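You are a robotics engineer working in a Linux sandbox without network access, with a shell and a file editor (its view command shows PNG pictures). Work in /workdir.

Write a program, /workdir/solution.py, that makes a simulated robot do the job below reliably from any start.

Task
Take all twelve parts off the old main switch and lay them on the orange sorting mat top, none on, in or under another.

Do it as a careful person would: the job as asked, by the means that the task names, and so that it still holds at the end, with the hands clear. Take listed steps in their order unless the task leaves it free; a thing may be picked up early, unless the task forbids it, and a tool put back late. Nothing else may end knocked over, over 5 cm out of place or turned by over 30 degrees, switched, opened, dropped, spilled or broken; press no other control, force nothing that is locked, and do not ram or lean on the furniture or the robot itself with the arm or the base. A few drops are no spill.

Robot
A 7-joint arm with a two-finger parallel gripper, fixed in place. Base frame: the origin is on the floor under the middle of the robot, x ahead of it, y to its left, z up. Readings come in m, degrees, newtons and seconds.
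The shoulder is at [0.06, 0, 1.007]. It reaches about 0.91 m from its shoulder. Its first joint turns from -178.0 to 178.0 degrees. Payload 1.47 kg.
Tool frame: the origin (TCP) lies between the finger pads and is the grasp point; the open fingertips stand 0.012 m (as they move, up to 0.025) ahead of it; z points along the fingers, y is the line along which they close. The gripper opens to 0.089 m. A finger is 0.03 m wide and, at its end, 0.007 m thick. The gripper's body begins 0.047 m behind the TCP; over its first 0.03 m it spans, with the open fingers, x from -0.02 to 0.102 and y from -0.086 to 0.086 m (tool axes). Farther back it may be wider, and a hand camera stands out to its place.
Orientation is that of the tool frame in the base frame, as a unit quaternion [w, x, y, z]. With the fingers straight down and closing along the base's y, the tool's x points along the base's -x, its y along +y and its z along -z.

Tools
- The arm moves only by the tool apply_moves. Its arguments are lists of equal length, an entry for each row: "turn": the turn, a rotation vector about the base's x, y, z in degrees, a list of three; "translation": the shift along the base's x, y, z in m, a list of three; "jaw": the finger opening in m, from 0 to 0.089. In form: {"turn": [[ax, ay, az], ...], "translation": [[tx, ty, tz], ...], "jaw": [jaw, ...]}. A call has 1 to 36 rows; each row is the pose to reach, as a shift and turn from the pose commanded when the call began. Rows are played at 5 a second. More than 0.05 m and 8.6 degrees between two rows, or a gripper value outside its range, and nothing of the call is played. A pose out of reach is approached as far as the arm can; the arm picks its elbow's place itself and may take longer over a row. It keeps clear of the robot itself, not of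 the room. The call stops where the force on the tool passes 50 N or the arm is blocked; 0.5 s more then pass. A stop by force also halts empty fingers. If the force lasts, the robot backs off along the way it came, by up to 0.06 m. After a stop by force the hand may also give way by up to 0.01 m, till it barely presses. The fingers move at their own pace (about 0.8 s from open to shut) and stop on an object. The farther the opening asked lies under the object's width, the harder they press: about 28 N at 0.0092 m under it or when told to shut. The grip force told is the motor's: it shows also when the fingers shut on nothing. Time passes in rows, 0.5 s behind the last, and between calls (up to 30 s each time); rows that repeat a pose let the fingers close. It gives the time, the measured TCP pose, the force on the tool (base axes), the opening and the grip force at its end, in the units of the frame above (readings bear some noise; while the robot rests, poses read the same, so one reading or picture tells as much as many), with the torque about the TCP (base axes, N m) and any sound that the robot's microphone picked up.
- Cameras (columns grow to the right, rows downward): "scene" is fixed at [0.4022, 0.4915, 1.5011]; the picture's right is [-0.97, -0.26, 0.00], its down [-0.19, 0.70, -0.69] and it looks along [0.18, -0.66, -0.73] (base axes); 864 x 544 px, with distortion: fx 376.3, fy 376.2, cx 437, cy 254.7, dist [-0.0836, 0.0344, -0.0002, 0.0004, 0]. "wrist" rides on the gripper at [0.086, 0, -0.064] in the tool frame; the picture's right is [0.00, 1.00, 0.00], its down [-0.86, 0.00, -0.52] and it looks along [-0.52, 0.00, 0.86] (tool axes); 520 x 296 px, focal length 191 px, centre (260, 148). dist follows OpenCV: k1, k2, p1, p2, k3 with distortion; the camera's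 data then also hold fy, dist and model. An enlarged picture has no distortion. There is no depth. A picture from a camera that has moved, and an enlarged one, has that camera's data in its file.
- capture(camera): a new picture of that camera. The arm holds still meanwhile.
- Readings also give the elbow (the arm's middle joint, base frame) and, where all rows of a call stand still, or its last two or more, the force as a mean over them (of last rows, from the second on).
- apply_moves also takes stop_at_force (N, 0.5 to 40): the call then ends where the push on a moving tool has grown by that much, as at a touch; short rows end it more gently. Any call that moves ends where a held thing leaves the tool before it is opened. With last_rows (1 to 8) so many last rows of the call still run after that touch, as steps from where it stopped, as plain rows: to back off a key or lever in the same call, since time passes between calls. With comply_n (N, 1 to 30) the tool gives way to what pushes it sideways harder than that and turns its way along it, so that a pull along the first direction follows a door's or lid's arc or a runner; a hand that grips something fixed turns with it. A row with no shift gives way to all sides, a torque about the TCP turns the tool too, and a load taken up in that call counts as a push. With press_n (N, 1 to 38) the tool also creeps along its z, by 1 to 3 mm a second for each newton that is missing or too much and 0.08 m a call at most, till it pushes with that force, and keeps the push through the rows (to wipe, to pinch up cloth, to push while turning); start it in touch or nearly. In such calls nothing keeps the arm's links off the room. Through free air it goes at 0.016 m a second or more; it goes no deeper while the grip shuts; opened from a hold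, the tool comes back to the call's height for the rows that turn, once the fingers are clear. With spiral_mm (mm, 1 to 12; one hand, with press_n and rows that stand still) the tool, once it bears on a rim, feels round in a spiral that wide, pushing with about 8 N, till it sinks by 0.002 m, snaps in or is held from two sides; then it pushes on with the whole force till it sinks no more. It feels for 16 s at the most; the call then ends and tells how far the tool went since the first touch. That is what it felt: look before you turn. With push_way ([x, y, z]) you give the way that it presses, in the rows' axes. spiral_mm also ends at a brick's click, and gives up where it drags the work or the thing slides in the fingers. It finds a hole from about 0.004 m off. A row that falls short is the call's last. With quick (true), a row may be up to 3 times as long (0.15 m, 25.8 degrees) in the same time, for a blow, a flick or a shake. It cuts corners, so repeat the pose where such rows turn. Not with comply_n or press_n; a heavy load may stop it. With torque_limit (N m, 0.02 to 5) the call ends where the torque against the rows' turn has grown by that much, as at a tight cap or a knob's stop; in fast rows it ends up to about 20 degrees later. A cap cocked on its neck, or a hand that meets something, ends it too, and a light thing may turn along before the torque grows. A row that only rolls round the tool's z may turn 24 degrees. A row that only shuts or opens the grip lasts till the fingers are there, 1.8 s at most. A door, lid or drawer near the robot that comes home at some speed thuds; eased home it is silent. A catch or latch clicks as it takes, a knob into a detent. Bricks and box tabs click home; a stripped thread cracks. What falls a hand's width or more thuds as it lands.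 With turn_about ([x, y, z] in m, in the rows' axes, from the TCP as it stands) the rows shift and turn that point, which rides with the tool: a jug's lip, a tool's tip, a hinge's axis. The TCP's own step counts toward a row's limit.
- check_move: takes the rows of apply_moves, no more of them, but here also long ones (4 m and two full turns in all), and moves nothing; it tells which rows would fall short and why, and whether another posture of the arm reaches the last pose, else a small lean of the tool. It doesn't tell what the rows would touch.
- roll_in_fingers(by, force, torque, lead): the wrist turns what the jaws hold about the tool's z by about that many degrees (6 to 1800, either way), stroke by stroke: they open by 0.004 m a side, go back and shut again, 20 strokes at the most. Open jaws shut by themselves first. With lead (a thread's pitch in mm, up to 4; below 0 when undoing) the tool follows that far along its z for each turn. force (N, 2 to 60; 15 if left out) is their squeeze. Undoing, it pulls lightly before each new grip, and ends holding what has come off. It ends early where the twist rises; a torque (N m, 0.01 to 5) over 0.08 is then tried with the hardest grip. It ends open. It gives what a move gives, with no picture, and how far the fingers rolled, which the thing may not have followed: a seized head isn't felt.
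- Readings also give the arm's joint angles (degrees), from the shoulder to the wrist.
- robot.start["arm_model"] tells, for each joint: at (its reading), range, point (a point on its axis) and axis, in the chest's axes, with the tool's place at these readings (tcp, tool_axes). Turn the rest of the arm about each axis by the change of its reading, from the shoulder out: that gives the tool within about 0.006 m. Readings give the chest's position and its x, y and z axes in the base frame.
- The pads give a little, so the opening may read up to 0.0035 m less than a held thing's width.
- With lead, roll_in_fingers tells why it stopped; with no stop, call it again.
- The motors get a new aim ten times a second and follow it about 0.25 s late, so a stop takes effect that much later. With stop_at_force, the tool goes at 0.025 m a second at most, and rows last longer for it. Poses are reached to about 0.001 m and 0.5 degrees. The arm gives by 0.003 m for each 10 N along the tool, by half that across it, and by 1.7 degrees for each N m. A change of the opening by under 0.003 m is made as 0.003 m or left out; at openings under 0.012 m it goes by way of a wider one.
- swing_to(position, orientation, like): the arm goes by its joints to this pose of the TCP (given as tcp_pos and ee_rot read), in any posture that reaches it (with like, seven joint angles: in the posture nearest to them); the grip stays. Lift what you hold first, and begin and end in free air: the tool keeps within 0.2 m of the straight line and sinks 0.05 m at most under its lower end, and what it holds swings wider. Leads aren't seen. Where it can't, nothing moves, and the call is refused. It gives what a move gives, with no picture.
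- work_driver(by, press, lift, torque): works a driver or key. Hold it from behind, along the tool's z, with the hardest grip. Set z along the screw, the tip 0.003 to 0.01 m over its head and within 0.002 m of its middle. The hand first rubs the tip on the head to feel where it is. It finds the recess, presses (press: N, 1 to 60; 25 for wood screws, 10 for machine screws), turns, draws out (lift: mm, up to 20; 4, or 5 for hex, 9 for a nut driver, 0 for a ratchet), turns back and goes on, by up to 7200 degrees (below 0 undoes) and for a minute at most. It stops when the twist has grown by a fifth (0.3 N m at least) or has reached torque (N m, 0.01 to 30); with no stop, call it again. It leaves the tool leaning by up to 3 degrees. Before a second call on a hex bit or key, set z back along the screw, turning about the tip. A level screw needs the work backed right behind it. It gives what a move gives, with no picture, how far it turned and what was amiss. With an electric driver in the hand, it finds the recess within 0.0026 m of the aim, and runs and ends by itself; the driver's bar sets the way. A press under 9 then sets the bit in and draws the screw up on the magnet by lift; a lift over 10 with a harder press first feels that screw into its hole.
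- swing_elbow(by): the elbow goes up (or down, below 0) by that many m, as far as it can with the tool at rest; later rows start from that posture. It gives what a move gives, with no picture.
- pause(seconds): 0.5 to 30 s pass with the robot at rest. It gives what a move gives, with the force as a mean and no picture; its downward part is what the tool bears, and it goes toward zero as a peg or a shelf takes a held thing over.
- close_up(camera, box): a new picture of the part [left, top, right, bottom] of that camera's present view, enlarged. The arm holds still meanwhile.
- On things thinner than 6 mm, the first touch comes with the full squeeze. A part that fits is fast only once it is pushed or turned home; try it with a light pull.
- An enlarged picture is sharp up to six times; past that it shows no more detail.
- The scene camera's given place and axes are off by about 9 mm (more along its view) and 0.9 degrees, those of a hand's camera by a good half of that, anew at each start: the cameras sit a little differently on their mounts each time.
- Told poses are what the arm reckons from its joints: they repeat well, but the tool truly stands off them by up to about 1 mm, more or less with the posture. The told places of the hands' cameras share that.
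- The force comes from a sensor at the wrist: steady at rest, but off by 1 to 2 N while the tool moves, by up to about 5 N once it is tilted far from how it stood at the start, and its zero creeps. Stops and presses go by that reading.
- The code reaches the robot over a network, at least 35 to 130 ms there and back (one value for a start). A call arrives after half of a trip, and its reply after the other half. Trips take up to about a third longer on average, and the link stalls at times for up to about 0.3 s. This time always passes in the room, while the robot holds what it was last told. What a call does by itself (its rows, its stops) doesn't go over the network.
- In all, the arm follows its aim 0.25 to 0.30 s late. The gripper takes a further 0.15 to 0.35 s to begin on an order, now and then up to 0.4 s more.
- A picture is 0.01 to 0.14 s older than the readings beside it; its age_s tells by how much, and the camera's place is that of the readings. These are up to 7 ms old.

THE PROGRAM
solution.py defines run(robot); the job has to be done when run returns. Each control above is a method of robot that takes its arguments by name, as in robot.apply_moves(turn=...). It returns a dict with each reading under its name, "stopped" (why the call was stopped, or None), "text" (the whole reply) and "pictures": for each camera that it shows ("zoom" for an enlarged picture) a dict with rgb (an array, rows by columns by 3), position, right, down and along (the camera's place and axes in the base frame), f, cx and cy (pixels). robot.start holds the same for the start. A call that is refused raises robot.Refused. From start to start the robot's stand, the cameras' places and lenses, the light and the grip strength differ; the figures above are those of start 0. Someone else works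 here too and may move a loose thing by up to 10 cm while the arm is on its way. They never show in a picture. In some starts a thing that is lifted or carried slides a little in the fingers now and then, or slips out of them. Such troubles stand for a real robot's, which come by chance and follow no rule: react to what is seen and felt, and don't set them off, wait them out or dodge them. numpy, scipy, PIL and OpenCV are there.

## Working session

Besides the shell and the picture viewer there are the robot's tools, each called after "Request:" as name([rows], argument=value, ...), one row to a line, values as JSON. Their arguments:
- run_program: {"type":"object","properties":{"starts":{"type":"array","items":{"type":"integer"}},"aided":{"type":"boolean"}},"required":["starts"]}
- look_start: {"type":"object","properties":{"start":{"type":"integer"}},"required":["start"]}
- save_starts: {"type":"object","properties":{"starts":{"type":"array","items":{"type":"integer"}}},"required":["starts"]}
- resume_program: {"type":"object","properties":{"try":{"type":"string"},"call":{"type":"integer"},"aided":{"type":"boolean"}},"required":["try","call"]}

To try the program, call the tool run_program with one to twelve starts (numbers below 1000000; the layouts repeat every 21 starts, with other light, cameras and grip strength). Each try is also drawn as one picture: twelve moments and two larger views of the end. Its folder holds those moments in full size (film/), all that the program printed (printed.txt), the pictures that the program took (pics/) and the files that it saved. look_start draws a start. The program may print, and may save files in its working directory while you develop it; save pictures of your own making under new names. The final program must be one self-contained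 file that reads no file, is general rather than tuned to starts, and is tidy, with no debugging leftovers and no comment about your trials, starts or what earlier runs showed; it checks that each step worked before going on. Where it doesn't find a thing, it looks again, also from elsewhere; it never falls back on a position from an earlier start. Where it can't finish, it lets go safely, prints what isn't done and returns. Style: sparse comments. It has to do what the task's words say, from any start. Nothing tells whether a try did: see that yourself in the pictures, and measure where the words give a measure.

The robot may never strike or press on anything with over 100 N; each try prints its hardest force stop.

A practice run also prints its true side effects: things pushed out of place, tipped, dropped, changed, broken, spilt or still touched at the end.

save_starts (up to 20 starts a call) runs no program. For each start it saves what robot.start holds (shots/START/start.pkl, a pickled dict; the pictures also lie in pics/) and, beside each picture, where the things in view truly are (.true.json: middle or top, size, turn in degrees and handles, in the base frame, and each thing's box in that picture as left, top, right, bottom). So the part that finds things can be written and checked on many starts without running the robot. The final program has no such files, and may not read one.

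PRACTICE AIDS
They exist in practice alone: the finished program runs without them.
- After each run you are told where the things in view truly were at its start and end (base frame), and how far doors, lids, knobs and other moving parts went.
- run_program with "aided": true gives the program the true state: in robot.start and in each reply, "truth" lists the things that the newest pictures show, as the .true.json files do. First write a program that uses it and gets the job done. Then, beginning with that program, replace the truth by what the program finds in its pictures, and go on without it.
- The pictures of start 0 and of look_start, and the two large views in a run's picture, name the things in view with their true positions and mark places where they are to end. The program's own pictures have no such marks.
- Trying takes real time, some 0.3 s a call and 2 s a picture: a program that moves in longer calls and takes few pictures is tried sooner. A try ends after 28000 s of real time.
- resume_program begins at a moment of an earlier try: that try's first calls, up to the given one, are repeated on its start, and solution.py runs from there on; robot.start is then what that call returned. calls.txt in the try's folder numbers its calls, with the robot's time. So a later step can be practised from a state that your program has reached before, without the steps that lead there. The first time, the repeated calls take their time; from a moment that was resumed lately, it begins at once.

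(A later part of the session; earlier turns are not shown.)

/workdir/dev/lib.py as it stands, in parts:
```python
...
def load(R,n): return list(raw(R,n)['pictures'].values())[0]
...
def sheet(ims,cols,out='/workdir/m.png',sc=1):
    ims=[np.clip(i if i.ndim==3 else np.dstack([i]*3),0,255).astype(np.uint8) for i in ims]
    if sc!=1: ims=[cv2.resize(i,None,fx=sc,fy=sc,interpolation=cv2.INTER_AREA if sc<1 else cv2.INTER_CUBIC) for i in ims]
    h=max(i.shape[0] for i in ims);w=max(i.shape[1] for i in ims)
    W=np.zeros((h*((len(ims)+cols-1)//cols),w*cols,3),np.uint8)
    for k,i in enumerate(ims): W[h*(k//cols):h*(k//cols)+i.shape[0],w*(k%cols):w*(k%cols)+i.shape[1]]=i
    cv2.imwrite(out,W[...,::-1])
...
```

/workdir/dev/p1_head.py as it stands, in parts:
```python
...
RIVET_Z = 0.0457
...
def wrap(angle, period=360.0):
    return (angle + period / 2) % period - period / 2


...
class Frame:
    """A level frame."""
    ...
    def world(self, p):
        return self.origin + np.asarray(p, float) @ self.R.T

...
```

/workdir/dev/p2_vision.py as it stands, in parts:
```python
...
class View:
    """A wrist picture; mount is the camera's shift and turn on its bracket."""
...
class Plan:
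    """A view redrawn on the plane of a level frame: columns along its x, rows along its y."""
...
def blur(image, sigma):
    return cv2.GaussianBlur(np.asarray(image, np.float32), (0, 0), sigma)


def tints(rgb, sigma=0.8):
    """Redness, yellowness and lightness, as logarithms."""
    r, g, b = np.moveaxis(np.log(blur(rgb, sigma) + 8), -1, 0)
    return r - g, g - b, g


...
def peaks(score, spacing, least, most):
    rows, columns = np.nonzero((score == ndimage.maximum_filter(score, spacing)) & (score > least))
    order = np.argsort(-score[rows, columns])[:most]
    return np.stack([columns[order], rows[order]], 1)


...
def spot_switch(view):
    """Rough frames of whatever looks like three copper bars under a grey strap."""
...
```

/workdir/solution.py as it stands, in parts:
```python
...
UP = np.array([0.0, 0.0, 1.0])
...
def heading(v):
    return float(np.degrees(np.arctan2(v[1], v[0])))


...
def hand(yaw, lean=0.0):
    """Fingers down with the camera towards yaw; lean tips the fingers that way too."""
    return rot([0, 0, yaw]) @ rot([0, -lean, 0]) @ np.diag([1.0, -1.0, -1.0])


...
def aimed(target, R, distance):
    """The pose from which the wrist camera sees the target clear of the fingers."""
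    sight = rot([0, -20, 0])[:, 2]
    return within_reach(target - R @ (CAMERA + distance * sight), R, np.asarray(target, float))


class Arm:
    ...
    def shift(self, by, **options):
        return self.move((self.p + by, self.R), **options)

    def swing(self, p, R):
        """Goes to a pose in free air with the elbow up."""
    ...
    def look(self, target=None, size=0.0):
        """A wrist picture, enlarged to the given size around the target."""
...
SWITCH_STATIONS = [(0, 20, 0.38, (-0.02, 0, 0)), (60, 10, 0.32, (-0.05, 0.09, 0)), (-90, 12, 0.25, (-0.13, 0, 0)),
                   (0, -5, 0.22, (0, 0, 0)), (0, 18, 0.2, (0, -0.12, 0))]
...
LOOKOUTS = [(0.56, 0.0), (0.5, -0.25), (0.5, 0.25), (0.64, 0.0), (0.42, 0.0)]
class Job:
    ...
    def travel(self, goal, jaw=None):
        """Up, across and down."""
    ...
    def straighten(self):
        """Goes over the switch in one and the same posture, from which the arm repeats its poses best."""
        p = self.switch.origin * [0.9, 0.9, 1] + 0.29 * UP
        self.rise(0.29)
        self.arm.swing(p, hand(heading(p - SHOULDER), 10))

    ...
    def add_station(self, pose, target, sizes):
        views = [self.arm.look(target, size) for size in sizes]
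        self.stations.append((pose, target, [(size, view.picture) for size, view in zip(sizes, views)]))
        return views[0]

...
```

View /workdir/m.png

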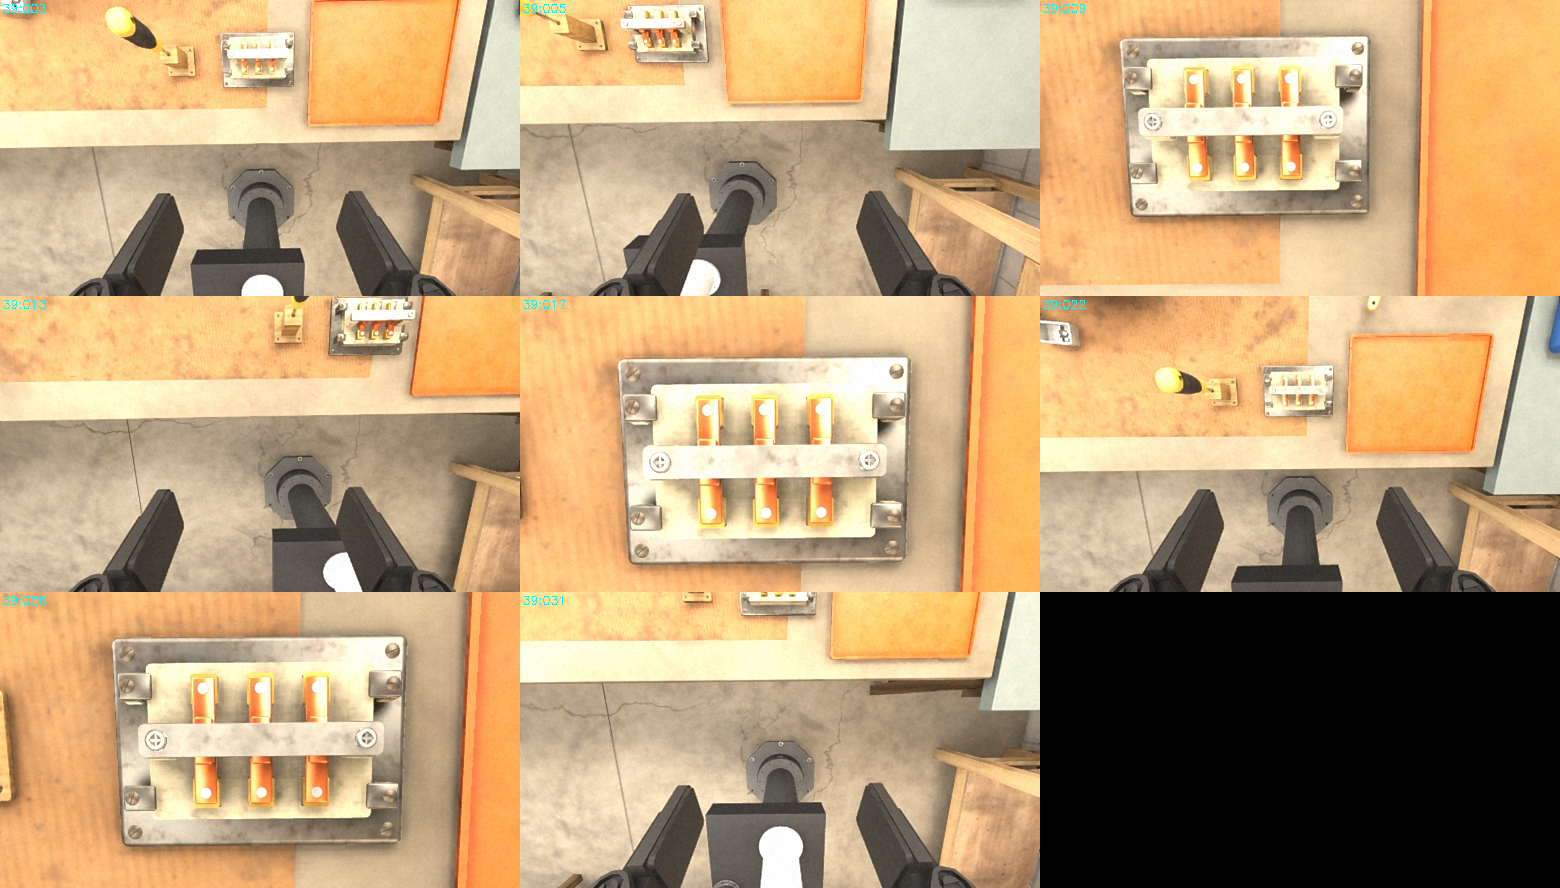

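```bash
cd /workdir && export OMP_NUM_THREADS=1 && cat > dev/t39.py <<'E'
import sys; sys.path.insert(0,'dev')
from lib import *
R='runs/019_start39'
for n in (3,5,13,22,31):
    v=View(load(R,f'c{n:03d}'),np.zeros(6))
    print(n,[(f.origin,f.yaw) for f in spot_switch(v)])
ims=[]
for n in (9,17,26):
    v=View(load(R,f'c{n:03d}'),np.zeros(6)); guess=Frame([.73,0,.75],0)
    step = 0.0003
    plan = Plan(v, Frame(guess.world([0, 0, RIVET_Z]), guess.yaw), (0.07, 0.07), step)
    red, yellow, _ = tints(plan.rgb, 1.0)
    pale = -(red + yellow)
    y, x = np.mgrid[-15:16, -15:16] * step
    radius, angle = np.hypot(x, y), np.degrees(np.arctan2(y, x))
    sides = []
    for direction in range(0, 360, 60):
        sector = abs(wrap(angle - direction)) <= 35
        inner, outer = sector & (radius < 0.002), sector & (radius > 0.003) & (radius < 0.0042)
        sides.append(cv2.filter2D(pale, -1, (inner / inner.sum() - outer / outer.sum()).astype(np.float32)))
    sc=np.min(sides,0); cells=peaks(sc,25,0.02,14)
    for c in cells: print(n,c,sc[c[1],c[0]].round(3),np.array(sides)[:,c[1],c[0]].round(2))
    ims+=[plan.rgb,255+pale*200,sc*600]
sheet(ims,3)
E
python3 dev/t39.py
```

```text
3 []
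5 [(array([ 0.7149, -0.0328,  0.8124]), 60.0)]
13 [(array([ 0.7436, -0.0044,  0.7399]), 0.0)]
22 [(array([0.7342, 0.0034, 0.7398]), 10.0)]
31 []
9 [156 142] 0.299 [0.65 0.31 0.3  0.56 0.7  0.76]
9 [153 245] 0.253 [0.35 0.25 0.26 0.43 0.5  0.3 ]
9 [153 347] 0.236 [0.24 0.25 0.27 0.25 0.28 0.29]
9 [336 348] 0.205 [0.6  0.63 0.65 0.61 0.21 0.23]
9 [301 331] 0.202 [0.2  0.48 0.52 0.22 0.2  0.38]
9 [320 330] 0.193 [0.19 0.27 0.45 0.19 0.24 0.22]
9 [322 230] 0.167 [0.18 0.2  0.33 0.17 0.26 0.27]
9 [296 230] 0.16 [0.16 0.35 0.37 0.25 0.19 0.25]
9 [316 129] 0.14 [0.14 0.17 0.19 0.14 0.14 0.14]
9 [337 248] 0.129 [0.58 0.74 0.78 0.64 0.14 0.13]
9 [338 138] 0.12 [0.13 0.14 0.12 0.12 0.16 0.17]
9 [164   0] 0.101 [0.12 0.1  0.12 0.17 0.12 0.1 ]
9 [185 154] 0.099 [0.15 0.11 0.23 0.1  0.37 0.45]
9 [179 356] 0.08 [0.11 0.08 0.18 0.08 0.08 0.17]
17 [154 138] 0.452 [0.75 0.45 0.49 0.61 0.66 0.77]
17 [153 240] 0.343 [0.65 0.34 0.39 0.52 0.56 0.71]
17 [150 343] 0.271 [0.27 0.28 0.38 0.41 0.4  0.27]
17 [319 328] 0.197 [0.2  0.23 0.47 0.24 0.36 0.41]
17 [310 228] 0.165 [0.16 0.3  0.37 0.19 0.26 0.38]
17 [334 345] 0.143 [0.61 0.76 0.81 0.64 0.14 0.14]
17 [348 329] 0.127 [0.13 0.44 0.13 0.13 0.48 0.26]
17 [335 236] 0.126 [0.14 0.14 0.17 0.18 0.13 0.14]
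17 [185 252] 0.113 [0.14 0.13 0.24 0.11 0.38 0.44]
17 [319 127] 0.113 [0.12 0.11 0.16 0.11 0.3  0.3 ]
17 [349 228] 0.113 [0.25 0.45 0.11 0.14 0.31 0.17]
17 [418   0] 0.113 [0.25 0.13 0.11 0.18 0.11 0.13]
17 [304 126] 0.11 [0.11 0.11 0.21 0.15 0.12 0.19]
17 [180 352] 0.096 [0.1  0.14 0.24 0.1  0.21 0.26]
26 [155 139] 0.504 [0.86 0.53 0.5  0.6  0.64 0.82]
26 [153 240] 0.376 [0.7  0.38 0.41 0.66 0.76 0.79]
26 [152 342] 0.327 [0.57 0.33 0.37 0.48 0.62 0.75]
26 [317 329] 0.195 [0.2  0.33 0.43 0.19 0.27 0.33]
26 [318 228] 0.182 [0.2  0.19 0.24 0.18 0.19 0.24]
26 [335 345] 0.182 [0.66 0.87 0.91 0.64 0.18 0.19]
26 [298 330] 0.176 [0.18 0.46 0.53 0.18 0.19 0.33]
26 [336 237] 0.148 [0.2  0.21 0.17 0.2  0.15 0.15]
26 [337 137] 0.133 [0.13 0.24 0.23 0.14 0.15 0.15]
26 [417   0] 0.113 [0.16 0.11 0.12 0.21 0.12 0.11]
26 [178 252] 0.112 [0.14 0.14 0.31 0.11 0.38 0.42]
26 [317 128] 0.111 [0.14 0.11 0.14 0.11 0.18 0.26]
26 [180 353] 0.104 [0.13 0.11 0.23 0.1  0.26 0.32]
26 [336 250] 0.1 [0.59 0.11 0.2  0.69 0.1  0.12]
```

View /workdir/m.png

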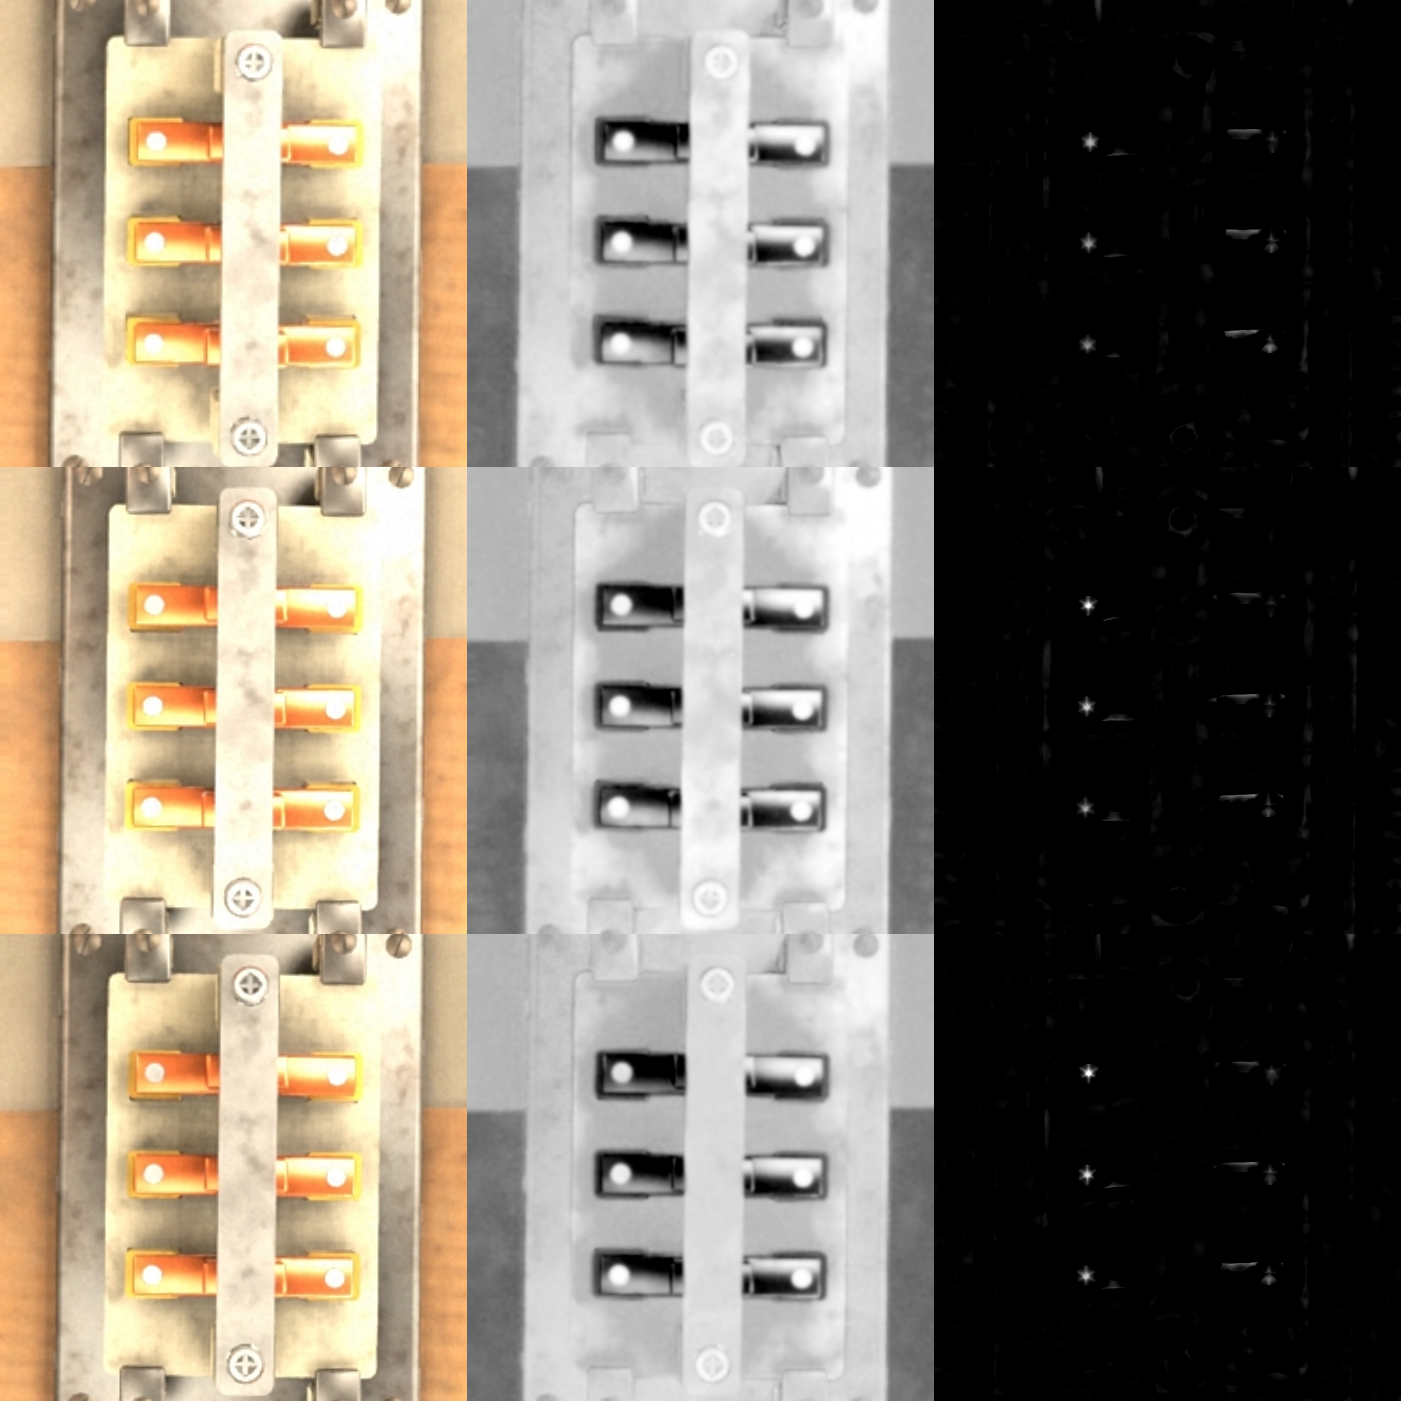

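Request:
save_starts(starts=[1000,1001,1002,1003,1004,1005,1006,1007,1008,1009,1010,1011,1012,1013,1014,1015,1016,1017,1018,39])

```text
shots/1000: start.pkl, pics/000_scene.true.json, pics/000_wrist.true.json
shots/1001: start.pkl, pics/000_scene.true.json, pics/000_wrist.true.json
shots/1002: start.pkl, pics/000_scene.true.json, pics/000_wrist.true.json
shots/1003: start.pkl, pics/000_scene.true.json, pics/000_wrist.true.json
shots/1004: start.pkl, pics/000_scene.true.json, pics/000_wrist.true.json
shots/1005: start.pkl, pics/000_scene.true.json, pics/000_wrist.true.json
shots/1006: start.pkl, pics/000_scene.true.json, pics/000_wrist.true.json
shots/1007: start.pkl, pics/000_scene.true.json, pics/000_wrist.true.json
shots/1008: start.pkl, pics/000_scene.true.json, pics/000_wrist.true.json
shots/1009: start.pkl, pics/000_scene.true.json, pics/000_wrist.true.json
shots/1010: start.pkl, pics/000_scene.true.json, pics/000_wrist.true.json
shots/1011: start.pkl, pics/000_scene.true.json, pics/000_wrist.true.json
shots/1012: start.pkl, pics/000_scene.true.json, pics/000_wrist.true.json
shots/1013: start.pkl, pics/000_scene.true.json, pics/000_wrist.true.json
shots/1014: start.pkl, pics/000_scene.true.json, pics/000_wrist.true.json
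shots/1015: start.pkl, pics/000_scene.true.json, pics/000_wrist.true.json
shots/1016: start.pkl, pics/000_scene.true.json, pics/000_wrist.true.json
shots/1017: start.pkl, pics/000_scene.true.json, pics/000_wrist.true.json
shots/1018: start.pkl, pics/000_scene.true.json, pics/000_wrist.true.json
shots/39: start.pkl, pics/000_scene.true.json, pics/000_wrist.true.json
```

```bash
cd /workdir && cat dev/x_dev.py dev/y_dev.py dev/mk.sh; ls shots | wc -l
```

```text
import sys, pickle
_run = run
class _Spy:
    def __init__(s, r):
        s._r = r; s.start = r.start; s.Refused = r.Refused; s.n = 0; s.truth = []
    def __getattr__(s, name):
        f = getattr(s._r, name)
        def call(**kw):
            s.n += 1
            fr = sys._getframe(1); chain = []
            while fr and fr.f_code.co_name != 'run': chain.append(fr.f_code.co_name); fr = fr.f_back
            who = '<'.join(c for c in chain if c not in ('move', 'shift', 'look', '<listcomp>'))[:40]
            try: o = f(**kw)
            except Exception as e:
                print('#%d' % s.n, who, name, 'REFUSED', e); raise
            if name in ('capture', 'close_up'):
                pickle.dump(dict(o, who=who), open('c%03d.pkl' % s.n, 'wb'))
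                s.truth += o.get('truth', [])
            elif 'tcp_pos' in o:
                ex = {k: v for k, v in kw.items() if k not in ('turn', 'translation', 'jaw', 'position', 'orientation', 'like')}
                print('#%d' % s.n, who, name[:5], ex or '', 't%.0f' % o['t'], o['tcp_pos'], 'F', o['contact_force'], 'w', o['gripper_width'], o['grasp_force'], 'J', [round(j) for j in o['joint angles']], (o['stopped'] or '')[:110], [l for l in o['text'].split('\n') if 'sound' in l or 'rolled' in l or 'heard' in l] or '')
            return o
        return call
def run(robot):
    out = sys.stdout
    sys.stdout = open('log.txt', 'w', buffering=1)
    np.set_printoptions(precision=4, suppress=True, linewidth=200)
    try: _run(_Spy(robot))
    except Exception:
        import traceback; traceback.print_exc(file=sys.stdout); raise
    finally: sys.stdout = out

import time as _time
DROP = float('@DROP@')
def _wrap(cls, name, after=None, before=None):
    f = getattr(cls, name)
    def g(self, *a, **k):
        if before: before(self, *a, **k)
        r = f(self, *a, **k)
        if after: after(self, r, *a, **k)
        return r
    g.__code__ = g.__code__.replace(co_name='move'); setattr(cls, name, g)
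def _state(j):
    return dict(switch=(j.switch.origin, j.switch.yaw), mat=(j.mat.origin, j.mat.yaw), mount=j.arm.mount, n=j.robot.n,
                parts=[(p.p, p.R, p.state, p.failures) for p in j.parts])
def _mapped(j, r, survey):
    print('SWITCH', j.switch.origin, round(j.switch.yaw, 2), j.arm.mount, 'MAT', j.mat.origin, j.mat.yaw, 'tall', (j.fixture.values > 0.9).sum())
    pickle.dump(dict(_state(j), stations=j.stations, survey=survey[0].picture, again=survey[1].picture), open('base.pkl', 'wb'))
_wrap(Job, 'map_bench', after=_mapped)
_wrap(Job, 'look_around', before=lambda j: (print('LOOK', j.robot.n), pickle.dump(_state(j), open('look%03d.pkl' % j.robot.n, 'wb'))))
_wrap(Job, 'confirm', before=lambda j, p: pickle.dump(dict(_state(j), k=j.parts.index(p)), open('conf%03d.pkl' % j.robot.n, 'wb')))
_wrap(Job, 'transfer', before=lambda j, p: print('PART', j.parts.index(p), p.shape.name, p.state, p.failures))
def _noted(j, r, part, p, R, fit):
    if sys._getframe(2).f_code.co_name == "check_mat" and part.state == LAID: return
    T = [t for t in j.robot.truth if part.shape.name == t['name'].split()[-1]]
    t = min(T, key=lambda t: norm(t['centre'] - p), default=None)
    print('NOTE', j.parts.index(part), part.shape.name, part.state, p, 'fit %.2f' % fit, 'tilt %.0f' % np.degrees(np.arccos(abs(R[2, 2]).clip(0, 1))), t and ('err', ((p - t['centre']) * 1e3).round(), t['tilt']))
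_wrap(Job, 'note', after=_noted)
_wrap(Job, 'compare', before=lambda j, st: j.robot.truth.clear())
_wrap(Search, 'around', after=lambda s, r, *a: print('  fit', r[0], round(r[2], 2)))
_move = Arm.move
_rng = np.random.default_rng(int(_time.time() * 1e3) % 2 ** 31)
_left = [int('@MAXD@')]
def _dropping(self, *poses, **k):
    if sys._getframe(1).f_code.co_name == 'carry' and poses and _left[0] > 0 and _rng.random() < (DROP if len(poses) > 1 else float('@LIFT@')):
        _left[0] -= 1
        if len(poses) == 1: poses = self.rows(poses, 0.005); n = int(_rng.integers(0, len(poses)))
        else: n = int(_rng.integers(0, min(len(poses), 18)))
        print('DROP at row', n, 'of', len(poses))
        if n == 0 or _move(self, *poses[:n]):
            _move(self, *poses[n:n + (1 if k else 3)], jaw=self.width + 0.006)
        self.reply['stopped'] = 'dev drop'
        return False
    return _move(self, *poses, **k)
if DROP: _dropping.__code__ = _dropping.__code__.replace(co_name='move'); Arm.move = _dropping
_plan_grip, _forced = plan_grip, [int('@DRAG@')]
def plan_grip(part, *a):
    if part.state == LOOSE and _forced[0] > 0:
        _forced[0] -= 1; part.failures = max(part.failures, 3); print('FORCED drag'); return None
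    g = _plan_grip(part, *a)
    if part.state == LOOSE or g is None: print('GRIP', g and 'w%.0f o%.0f lean%.0f' % (g[2] * 1e3, g[3] * 1e3, np.degrees(np.arccos(min(1, -g[1][2, 2])))))
    return g
#!/bin/bash
cd /workdir
if [ "$1" = final ]; then cat dev/p[0-9]_*.py > solution.py; else cat dev/p[0-9]_*.py dev/x_dev.py dev/y_dev.py | sed "s/@DROP@/${1:-0}/; s/@LIFT@/${2:-0}/; s/@MAXD@/${3:-99}/; s/@DRAG@/${4:-0}/" > solution.py; fi
python3 -c "import solution" && wc -l solution.py
50
```

Request:
save_starts(starts=[1019,1020,1021,1022,1023,1024,1025,1026,1027,1028,1029,1030,1031,1032,1033,1034,1035,1036,1037,1038])

```text
shots/1019: start.pkl, pics/000_scene.true.json, pics/000_wrist.true.json
shots/1020: start.pkl, pics/000_scene.true.json, pics/000_wrist.true.json
shots/1021: start.pkl, pics/000_scene.true.json, pics/000_wrist.true.json
shots/1022: start.pkl, pics/000_scene.true.json, pics/000_wrist.true.json
shots/1023: start.pkl, pics/000_scene.true.json, pics/000_wrist.true.json
shots/1024: start.pkl, pics/000_scene.true.json, pics/000_wrist.true.json
shots/1025: start.pkl, pics/000_scene.true.json, pics/000_wrist.true.json
shots/1026: start.pkl, pics/000_scene.true.json, pics/000_wrist.true.json
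shots/1027: start.pkl, pics/000_scene.true.json, pics/000_wrist.true.json
shots/1028: start.pkl, pics/000_scene.true.json, pics/000_wrist.true.json
shots/1029: start.pkl, pics/000_scene.true.json, pics/000_wrist.true.json
shots/1030: start.pkl, pics/000_scene.true.json, pics/000_wrist.true.json
shots/1031: start.pkl, pics/000_scene.true.json, pics/000_wrist.true.json
shots/1032: start.pkl, pics/000_scene.true.json, pics/000_wrist.true.json
shots/1033: start.pkl, pics/000_scene.true.json, pics/000_wrist.true.json
shots/1034: start.pkl, pics/000_scene.true.json, pics/000_wrist.true.json
shots/1035: start.pkl, pics/000_scene.true.json, pics/000_wrist.true.json
shots/1036: start.pkl, pics/000_scene.true.json, pics/000_wrist.true.json
shots/1037: start.pkl, pics/000_scene.true.json, pics/000_wrist.true.json
shots/1038: start.pkl, pics/000_scene.true.json, pics/000_wrist.true.json
```

Request:
save_starts(starts=[1039,1040,1041,1042,1043,1044,1045,1046,1047,1048,1049,1050,1051,1052,1053,1054,1055,1056,1057,1058])

```text
shots/1039: start.pkl, pics/000_scene.true.json, pics/000_wrist.true.json
shots/1040: start.pkl, pics/000_scene.true.json, pics/000_wrist.true.json
shots/1041: start.pkl, pics/000_scene.true.json, pics/000_wrist.true.json
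shots/1042: start.pkl, pics/000_scene.true.json, pics/000_wrist.true.json
shots/1043: start.pkl, pics/000_scene.true.json, pics/000_wrist.true.json
shots/1044: start.pkl, pics/000_scene.true.json, pics/000_wrist.true.json
shots/1045: start.pkl, pics/000_scene.true.json, pics/000_wrist.true.json
shots/1046: start.pkl, pics/000_scene.true.json, pics/000_wrist.true.json
shots/1047: start.pkl, pics/000_scene.true.json, pics/000_wrist.true.json
shots/1048: start.pkl, pics/000_scene.true.json, pics/000_wrist.true.json
shots/1049: start.pkl, pics/000_scene.true.json, pics/000_wrist.true.json
shots/1050: start.pkl, pics/000_scene.true.json, pics/000_wrist.true.json
shots/1051: start.pkl, pics/000_scene.true.json, pics/000_wrist.true.json
shots/1052: start.pkl, pics/000_scene.true.json, pics/000_wrist.true.json
shots/1053: start.pkl, pics/000_scene.true.json, pics/000_wrist.true.json
shots/1054: start.pkl, pics/000_scene.true.json, pics/000_wrist.true.json
shots/1055: start.pkl, pics/000_scene.true.json, pics/000_wrist.true.json
shots/1056: start.pkl, pics/000_scene.true.json, pics/000_wrist.true.json
shots/1057: start.pkl, pics/000_scene.true.json, pics/000_wrist.true.json
shots/1058: start.pkl, pics/000_scene.true.json, pics/000_wrist.true.json
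```

Request:
save_starts(starts=[1059,1060,1061,1062,1063,1064,1065,1066,1067,1068,1069,1070,1071,1072,1073,1074,1075,1076,1077,1078])

```text
shots/1059: start.pkl, pics/000_scene.true.json, pics/000_wrist.true.json
shots/1060: start.pkl, pics/000_scene.true.json, pics/000_wrist.true.json
shots/1061: start.pkl, pics/000_scene.true.json, pics/000_wrist.true.json
shots/1062: start.pkl, pics/000_scene.true.json, pics/000_wrist.true.json
shots/1063: start.pkl, pics/000_scene.true.json, pics/000_wrist.true.json
shots/1064: start.pkl, pics/000_scene.true.json, pics/000_wrist.true.json
shots/1065: start.pkl, pics/000_scene.true.json, pics/000_wrist.true.json
shots/1066: start.pkl, pics/000_scene.true.json, pics/000_wrist.true.json
shots/1067: start.pkl, pics/000_scene.true.json, pics/000_wrist.true.json
shots/1068: start.pkl, pics/000_scene.true.json, pics/000_wrist.true.json
shots/1069: start.pkl, pics/000_scene.true.json, pics/000_wrist.true.json
shots/1070: start.pkl, pics/000_scene.true.json, pics/000_wrist.true.json
shots/1071: start.pkl, pics/000_scene.true.json, pics/000_wrist.true.json
shots/1072: start.pkl, pics/000_scene.true.json, pics/000_wrist.true.json
shots/1073: start.pkl, pics/000_scene.true.json, pics/000_wrist.true.json
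shots/1074: start.pkl, pics/000_scene.true.json, pics/000_wrist.true.json
shots/1075: start.pkl, pics/000_scene.true.json, pics/000_wrist.true.json
shots/1076: start.pkl, pics/000_scene.true.json, pics/000_wrist.true.json
shots/1077: start.pkl, pics/000_scene.true.json, pics/000_wrist.true.json
shots/1078: start.pkl, pics/000_scene.true.json, pics/000_wrist.true.json
```

```bash
cd /workdir && export OMP_NUM_THREADS=1 && cat > dev/light.py <<'E'
import sys; sys.path.insert(0,'dev')
from lib import *
ims=[];rows=[]
for s in [39]+list(range(1000,1079)):
    p=pickle.load(open(f'shots/{s}/start.pkl','rb'))['pictures']['wrist']; im=np.array(p['rgb']).astype(np.uint8)
    g=im[:170].astype(np.float32)
    noise=np.median(abs(g[...,1]-cv2.medianBlur(g[...,1].copy(),3))+0)+np.mean(np.minimum(abs(g[...,1]-blur(g[...,1],1)),6))
    rows.append((s,g.mean(),(g.max(-1)>250).mean(),np.log(g[...,0].mean()/g[...,2].mean()),noise))
    im=im[:200,60:460].copy(); cv2.putText(im,str(s),(2,24),0,0.9,(0,255,255),2); ims.append(im)
sheet(ims,8,sc=0.55)
rows=np.array(rows)
for k,n in enumerate(['mean','clip','warm','noise'],1):
    o=np.argsort(rows[:,k]); print(n,'lo',[(int(rows[i,0]),round(rows[i,k],2)) for i in o[:6]],'hi',[(int(rows[i,0]),round(rows[i,k],2)) for i in o[::-1][:8]],'39:',rows[0,k].round(2))
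E
python3 dev/light.py | sed 's/np.float64//g'
```

```text
mean lo [(1041, (76.95)), (1061, (77.94)), (1028, (78.95)), (1018, (80.32)), (1052, (82.19)), (1026, (82.25))] hi [(39, (149.33)), (1017, (137.08)), (1073, (131.8)), (1023, (127.49)), (1058, (126.03)), (1077, (125.09)), (1067, (124.15)), (1070, (122.84))] 39: 149.33
clip lo [(1000, (0.0)), (1001, (0.0)), (1004, (0.0)), (1003, (0.0)), (1005, (0.0)), (1012, (0.0))] hi [(39, (0.15)), (1017, (0.09)), (1023, (0.09)), (1077, (0.07)), (1009, (0.07)), (1073, (0.06)), (1067, (0.05)), (1070, (0.04))] 39: 0.15
warm lo [(1041, (0.13)), (1029, (0.18)), (1074, (0.2)), (1001, (0.26)), (1071, (0.26)), (1060, (0.28))] hi [(1033, (0.7)), (1051, (0.69)), (1023, (0.64)), (1020, (0.62)), (1009, (0.59)), (1030, (0.57)), (1062, (0.55)), (1058, (0.55))] 39: 0.34
noise lo [(1005, (0.92)), (1003, (0.93)), (1076, (0.93)), (1057, (0.95)), (1059, (0.95)), (1036, (0.97))] hi [(1058, (3.15)), (1023, (3.02)), (39, (2.99)), (1065, (2.95)), (1044, (2.93)), (1009, (2.92)), (1064, (2.84)), (1034, (2.84))] 39: 2.99
```

View /workdir/m.png

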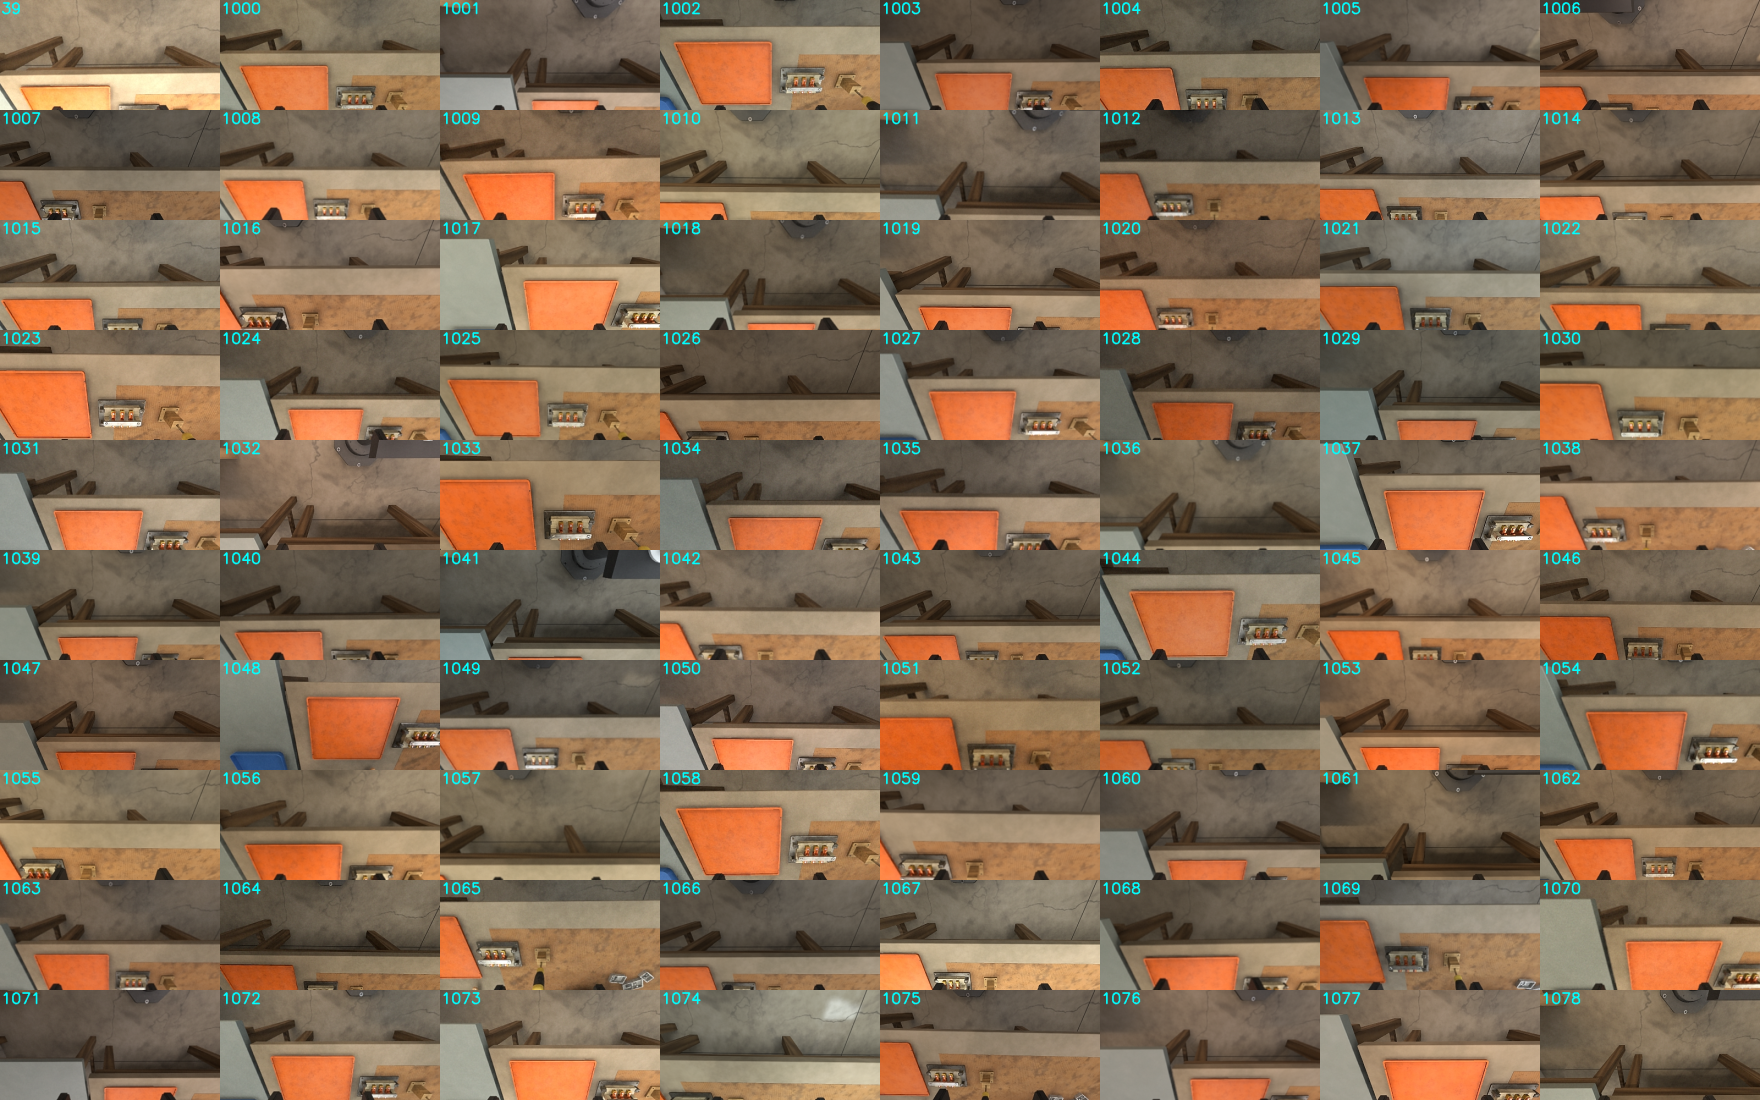

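```bash
cd /workdir && dev/mk.sh 0 && cat >> solution.py <<'E'

def _run(robot):
    j = Job(robot); arm = j.arm; out = {}
    T = {t['name']: t for t in robot.start['truth']}
    arm.shift(max(1.12 - arm.p[2], 0) * UP)
    out['look'] = []
    for x, y in LOOKOUTS + [(0.56, 0.12)]:
        arm.swing(np.array([x, y, 1.15]), hand(0, 20))
        out['look'].append(arm.look().picture)
    T.update({t['name']: t for t in robot.truth})
    B = sorted([np.array(t['centre']) for n, t in T.items() if n.split()[-1] == 'screw'], key=lambda c: c[1])
    j.switch = Frame(np.r_[np.mean(B, 0)[:2], 0.75], heading(B[-1] - B[0]) - 90)
    out['switch'] = (j.switch.origin, j.switch.yaw); out['truth'] = T
    j.straighten()
    for yaw, lean, distance, offset in SWITCH_STATIONS:
        top = j.switch.world([0, 0, RIVET_Z])
        pose = aimed(top + offset, hand(yaw, lean), distance)
        j.travel(pose)
        j.add_station(pose, top - 0.015 * UP, (0.17, 0.42))
    out['stations'] = j.stations
    j.travel(aimed(j.switch.origin + [-.015, -.285, .004], hand(0, 16), 0.42))
    out['mat'] = arm.look().picture
    pickle.dump(out, open('survey.pkl', 'wb'))
E
cp solution.py dev/survey_prog.py; python3 -c "
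import pickle
o=pickle.load(open('runs/019_start39/c022.pkl','rb'))
print([t['name'] for t in o['truth']])"
```

```text
1329 solution.py
['orange sorting mat top', 'steel strap', 'brass terminal', 'brass terminal', 'brass terminal', 'brass terminal', 'brass terminal', 'brass terminal', 'copper bridge', 'copper bridge', 'copper bridge', 'strap screw', 'strap screw', 'yellow cross screwdriver']
```

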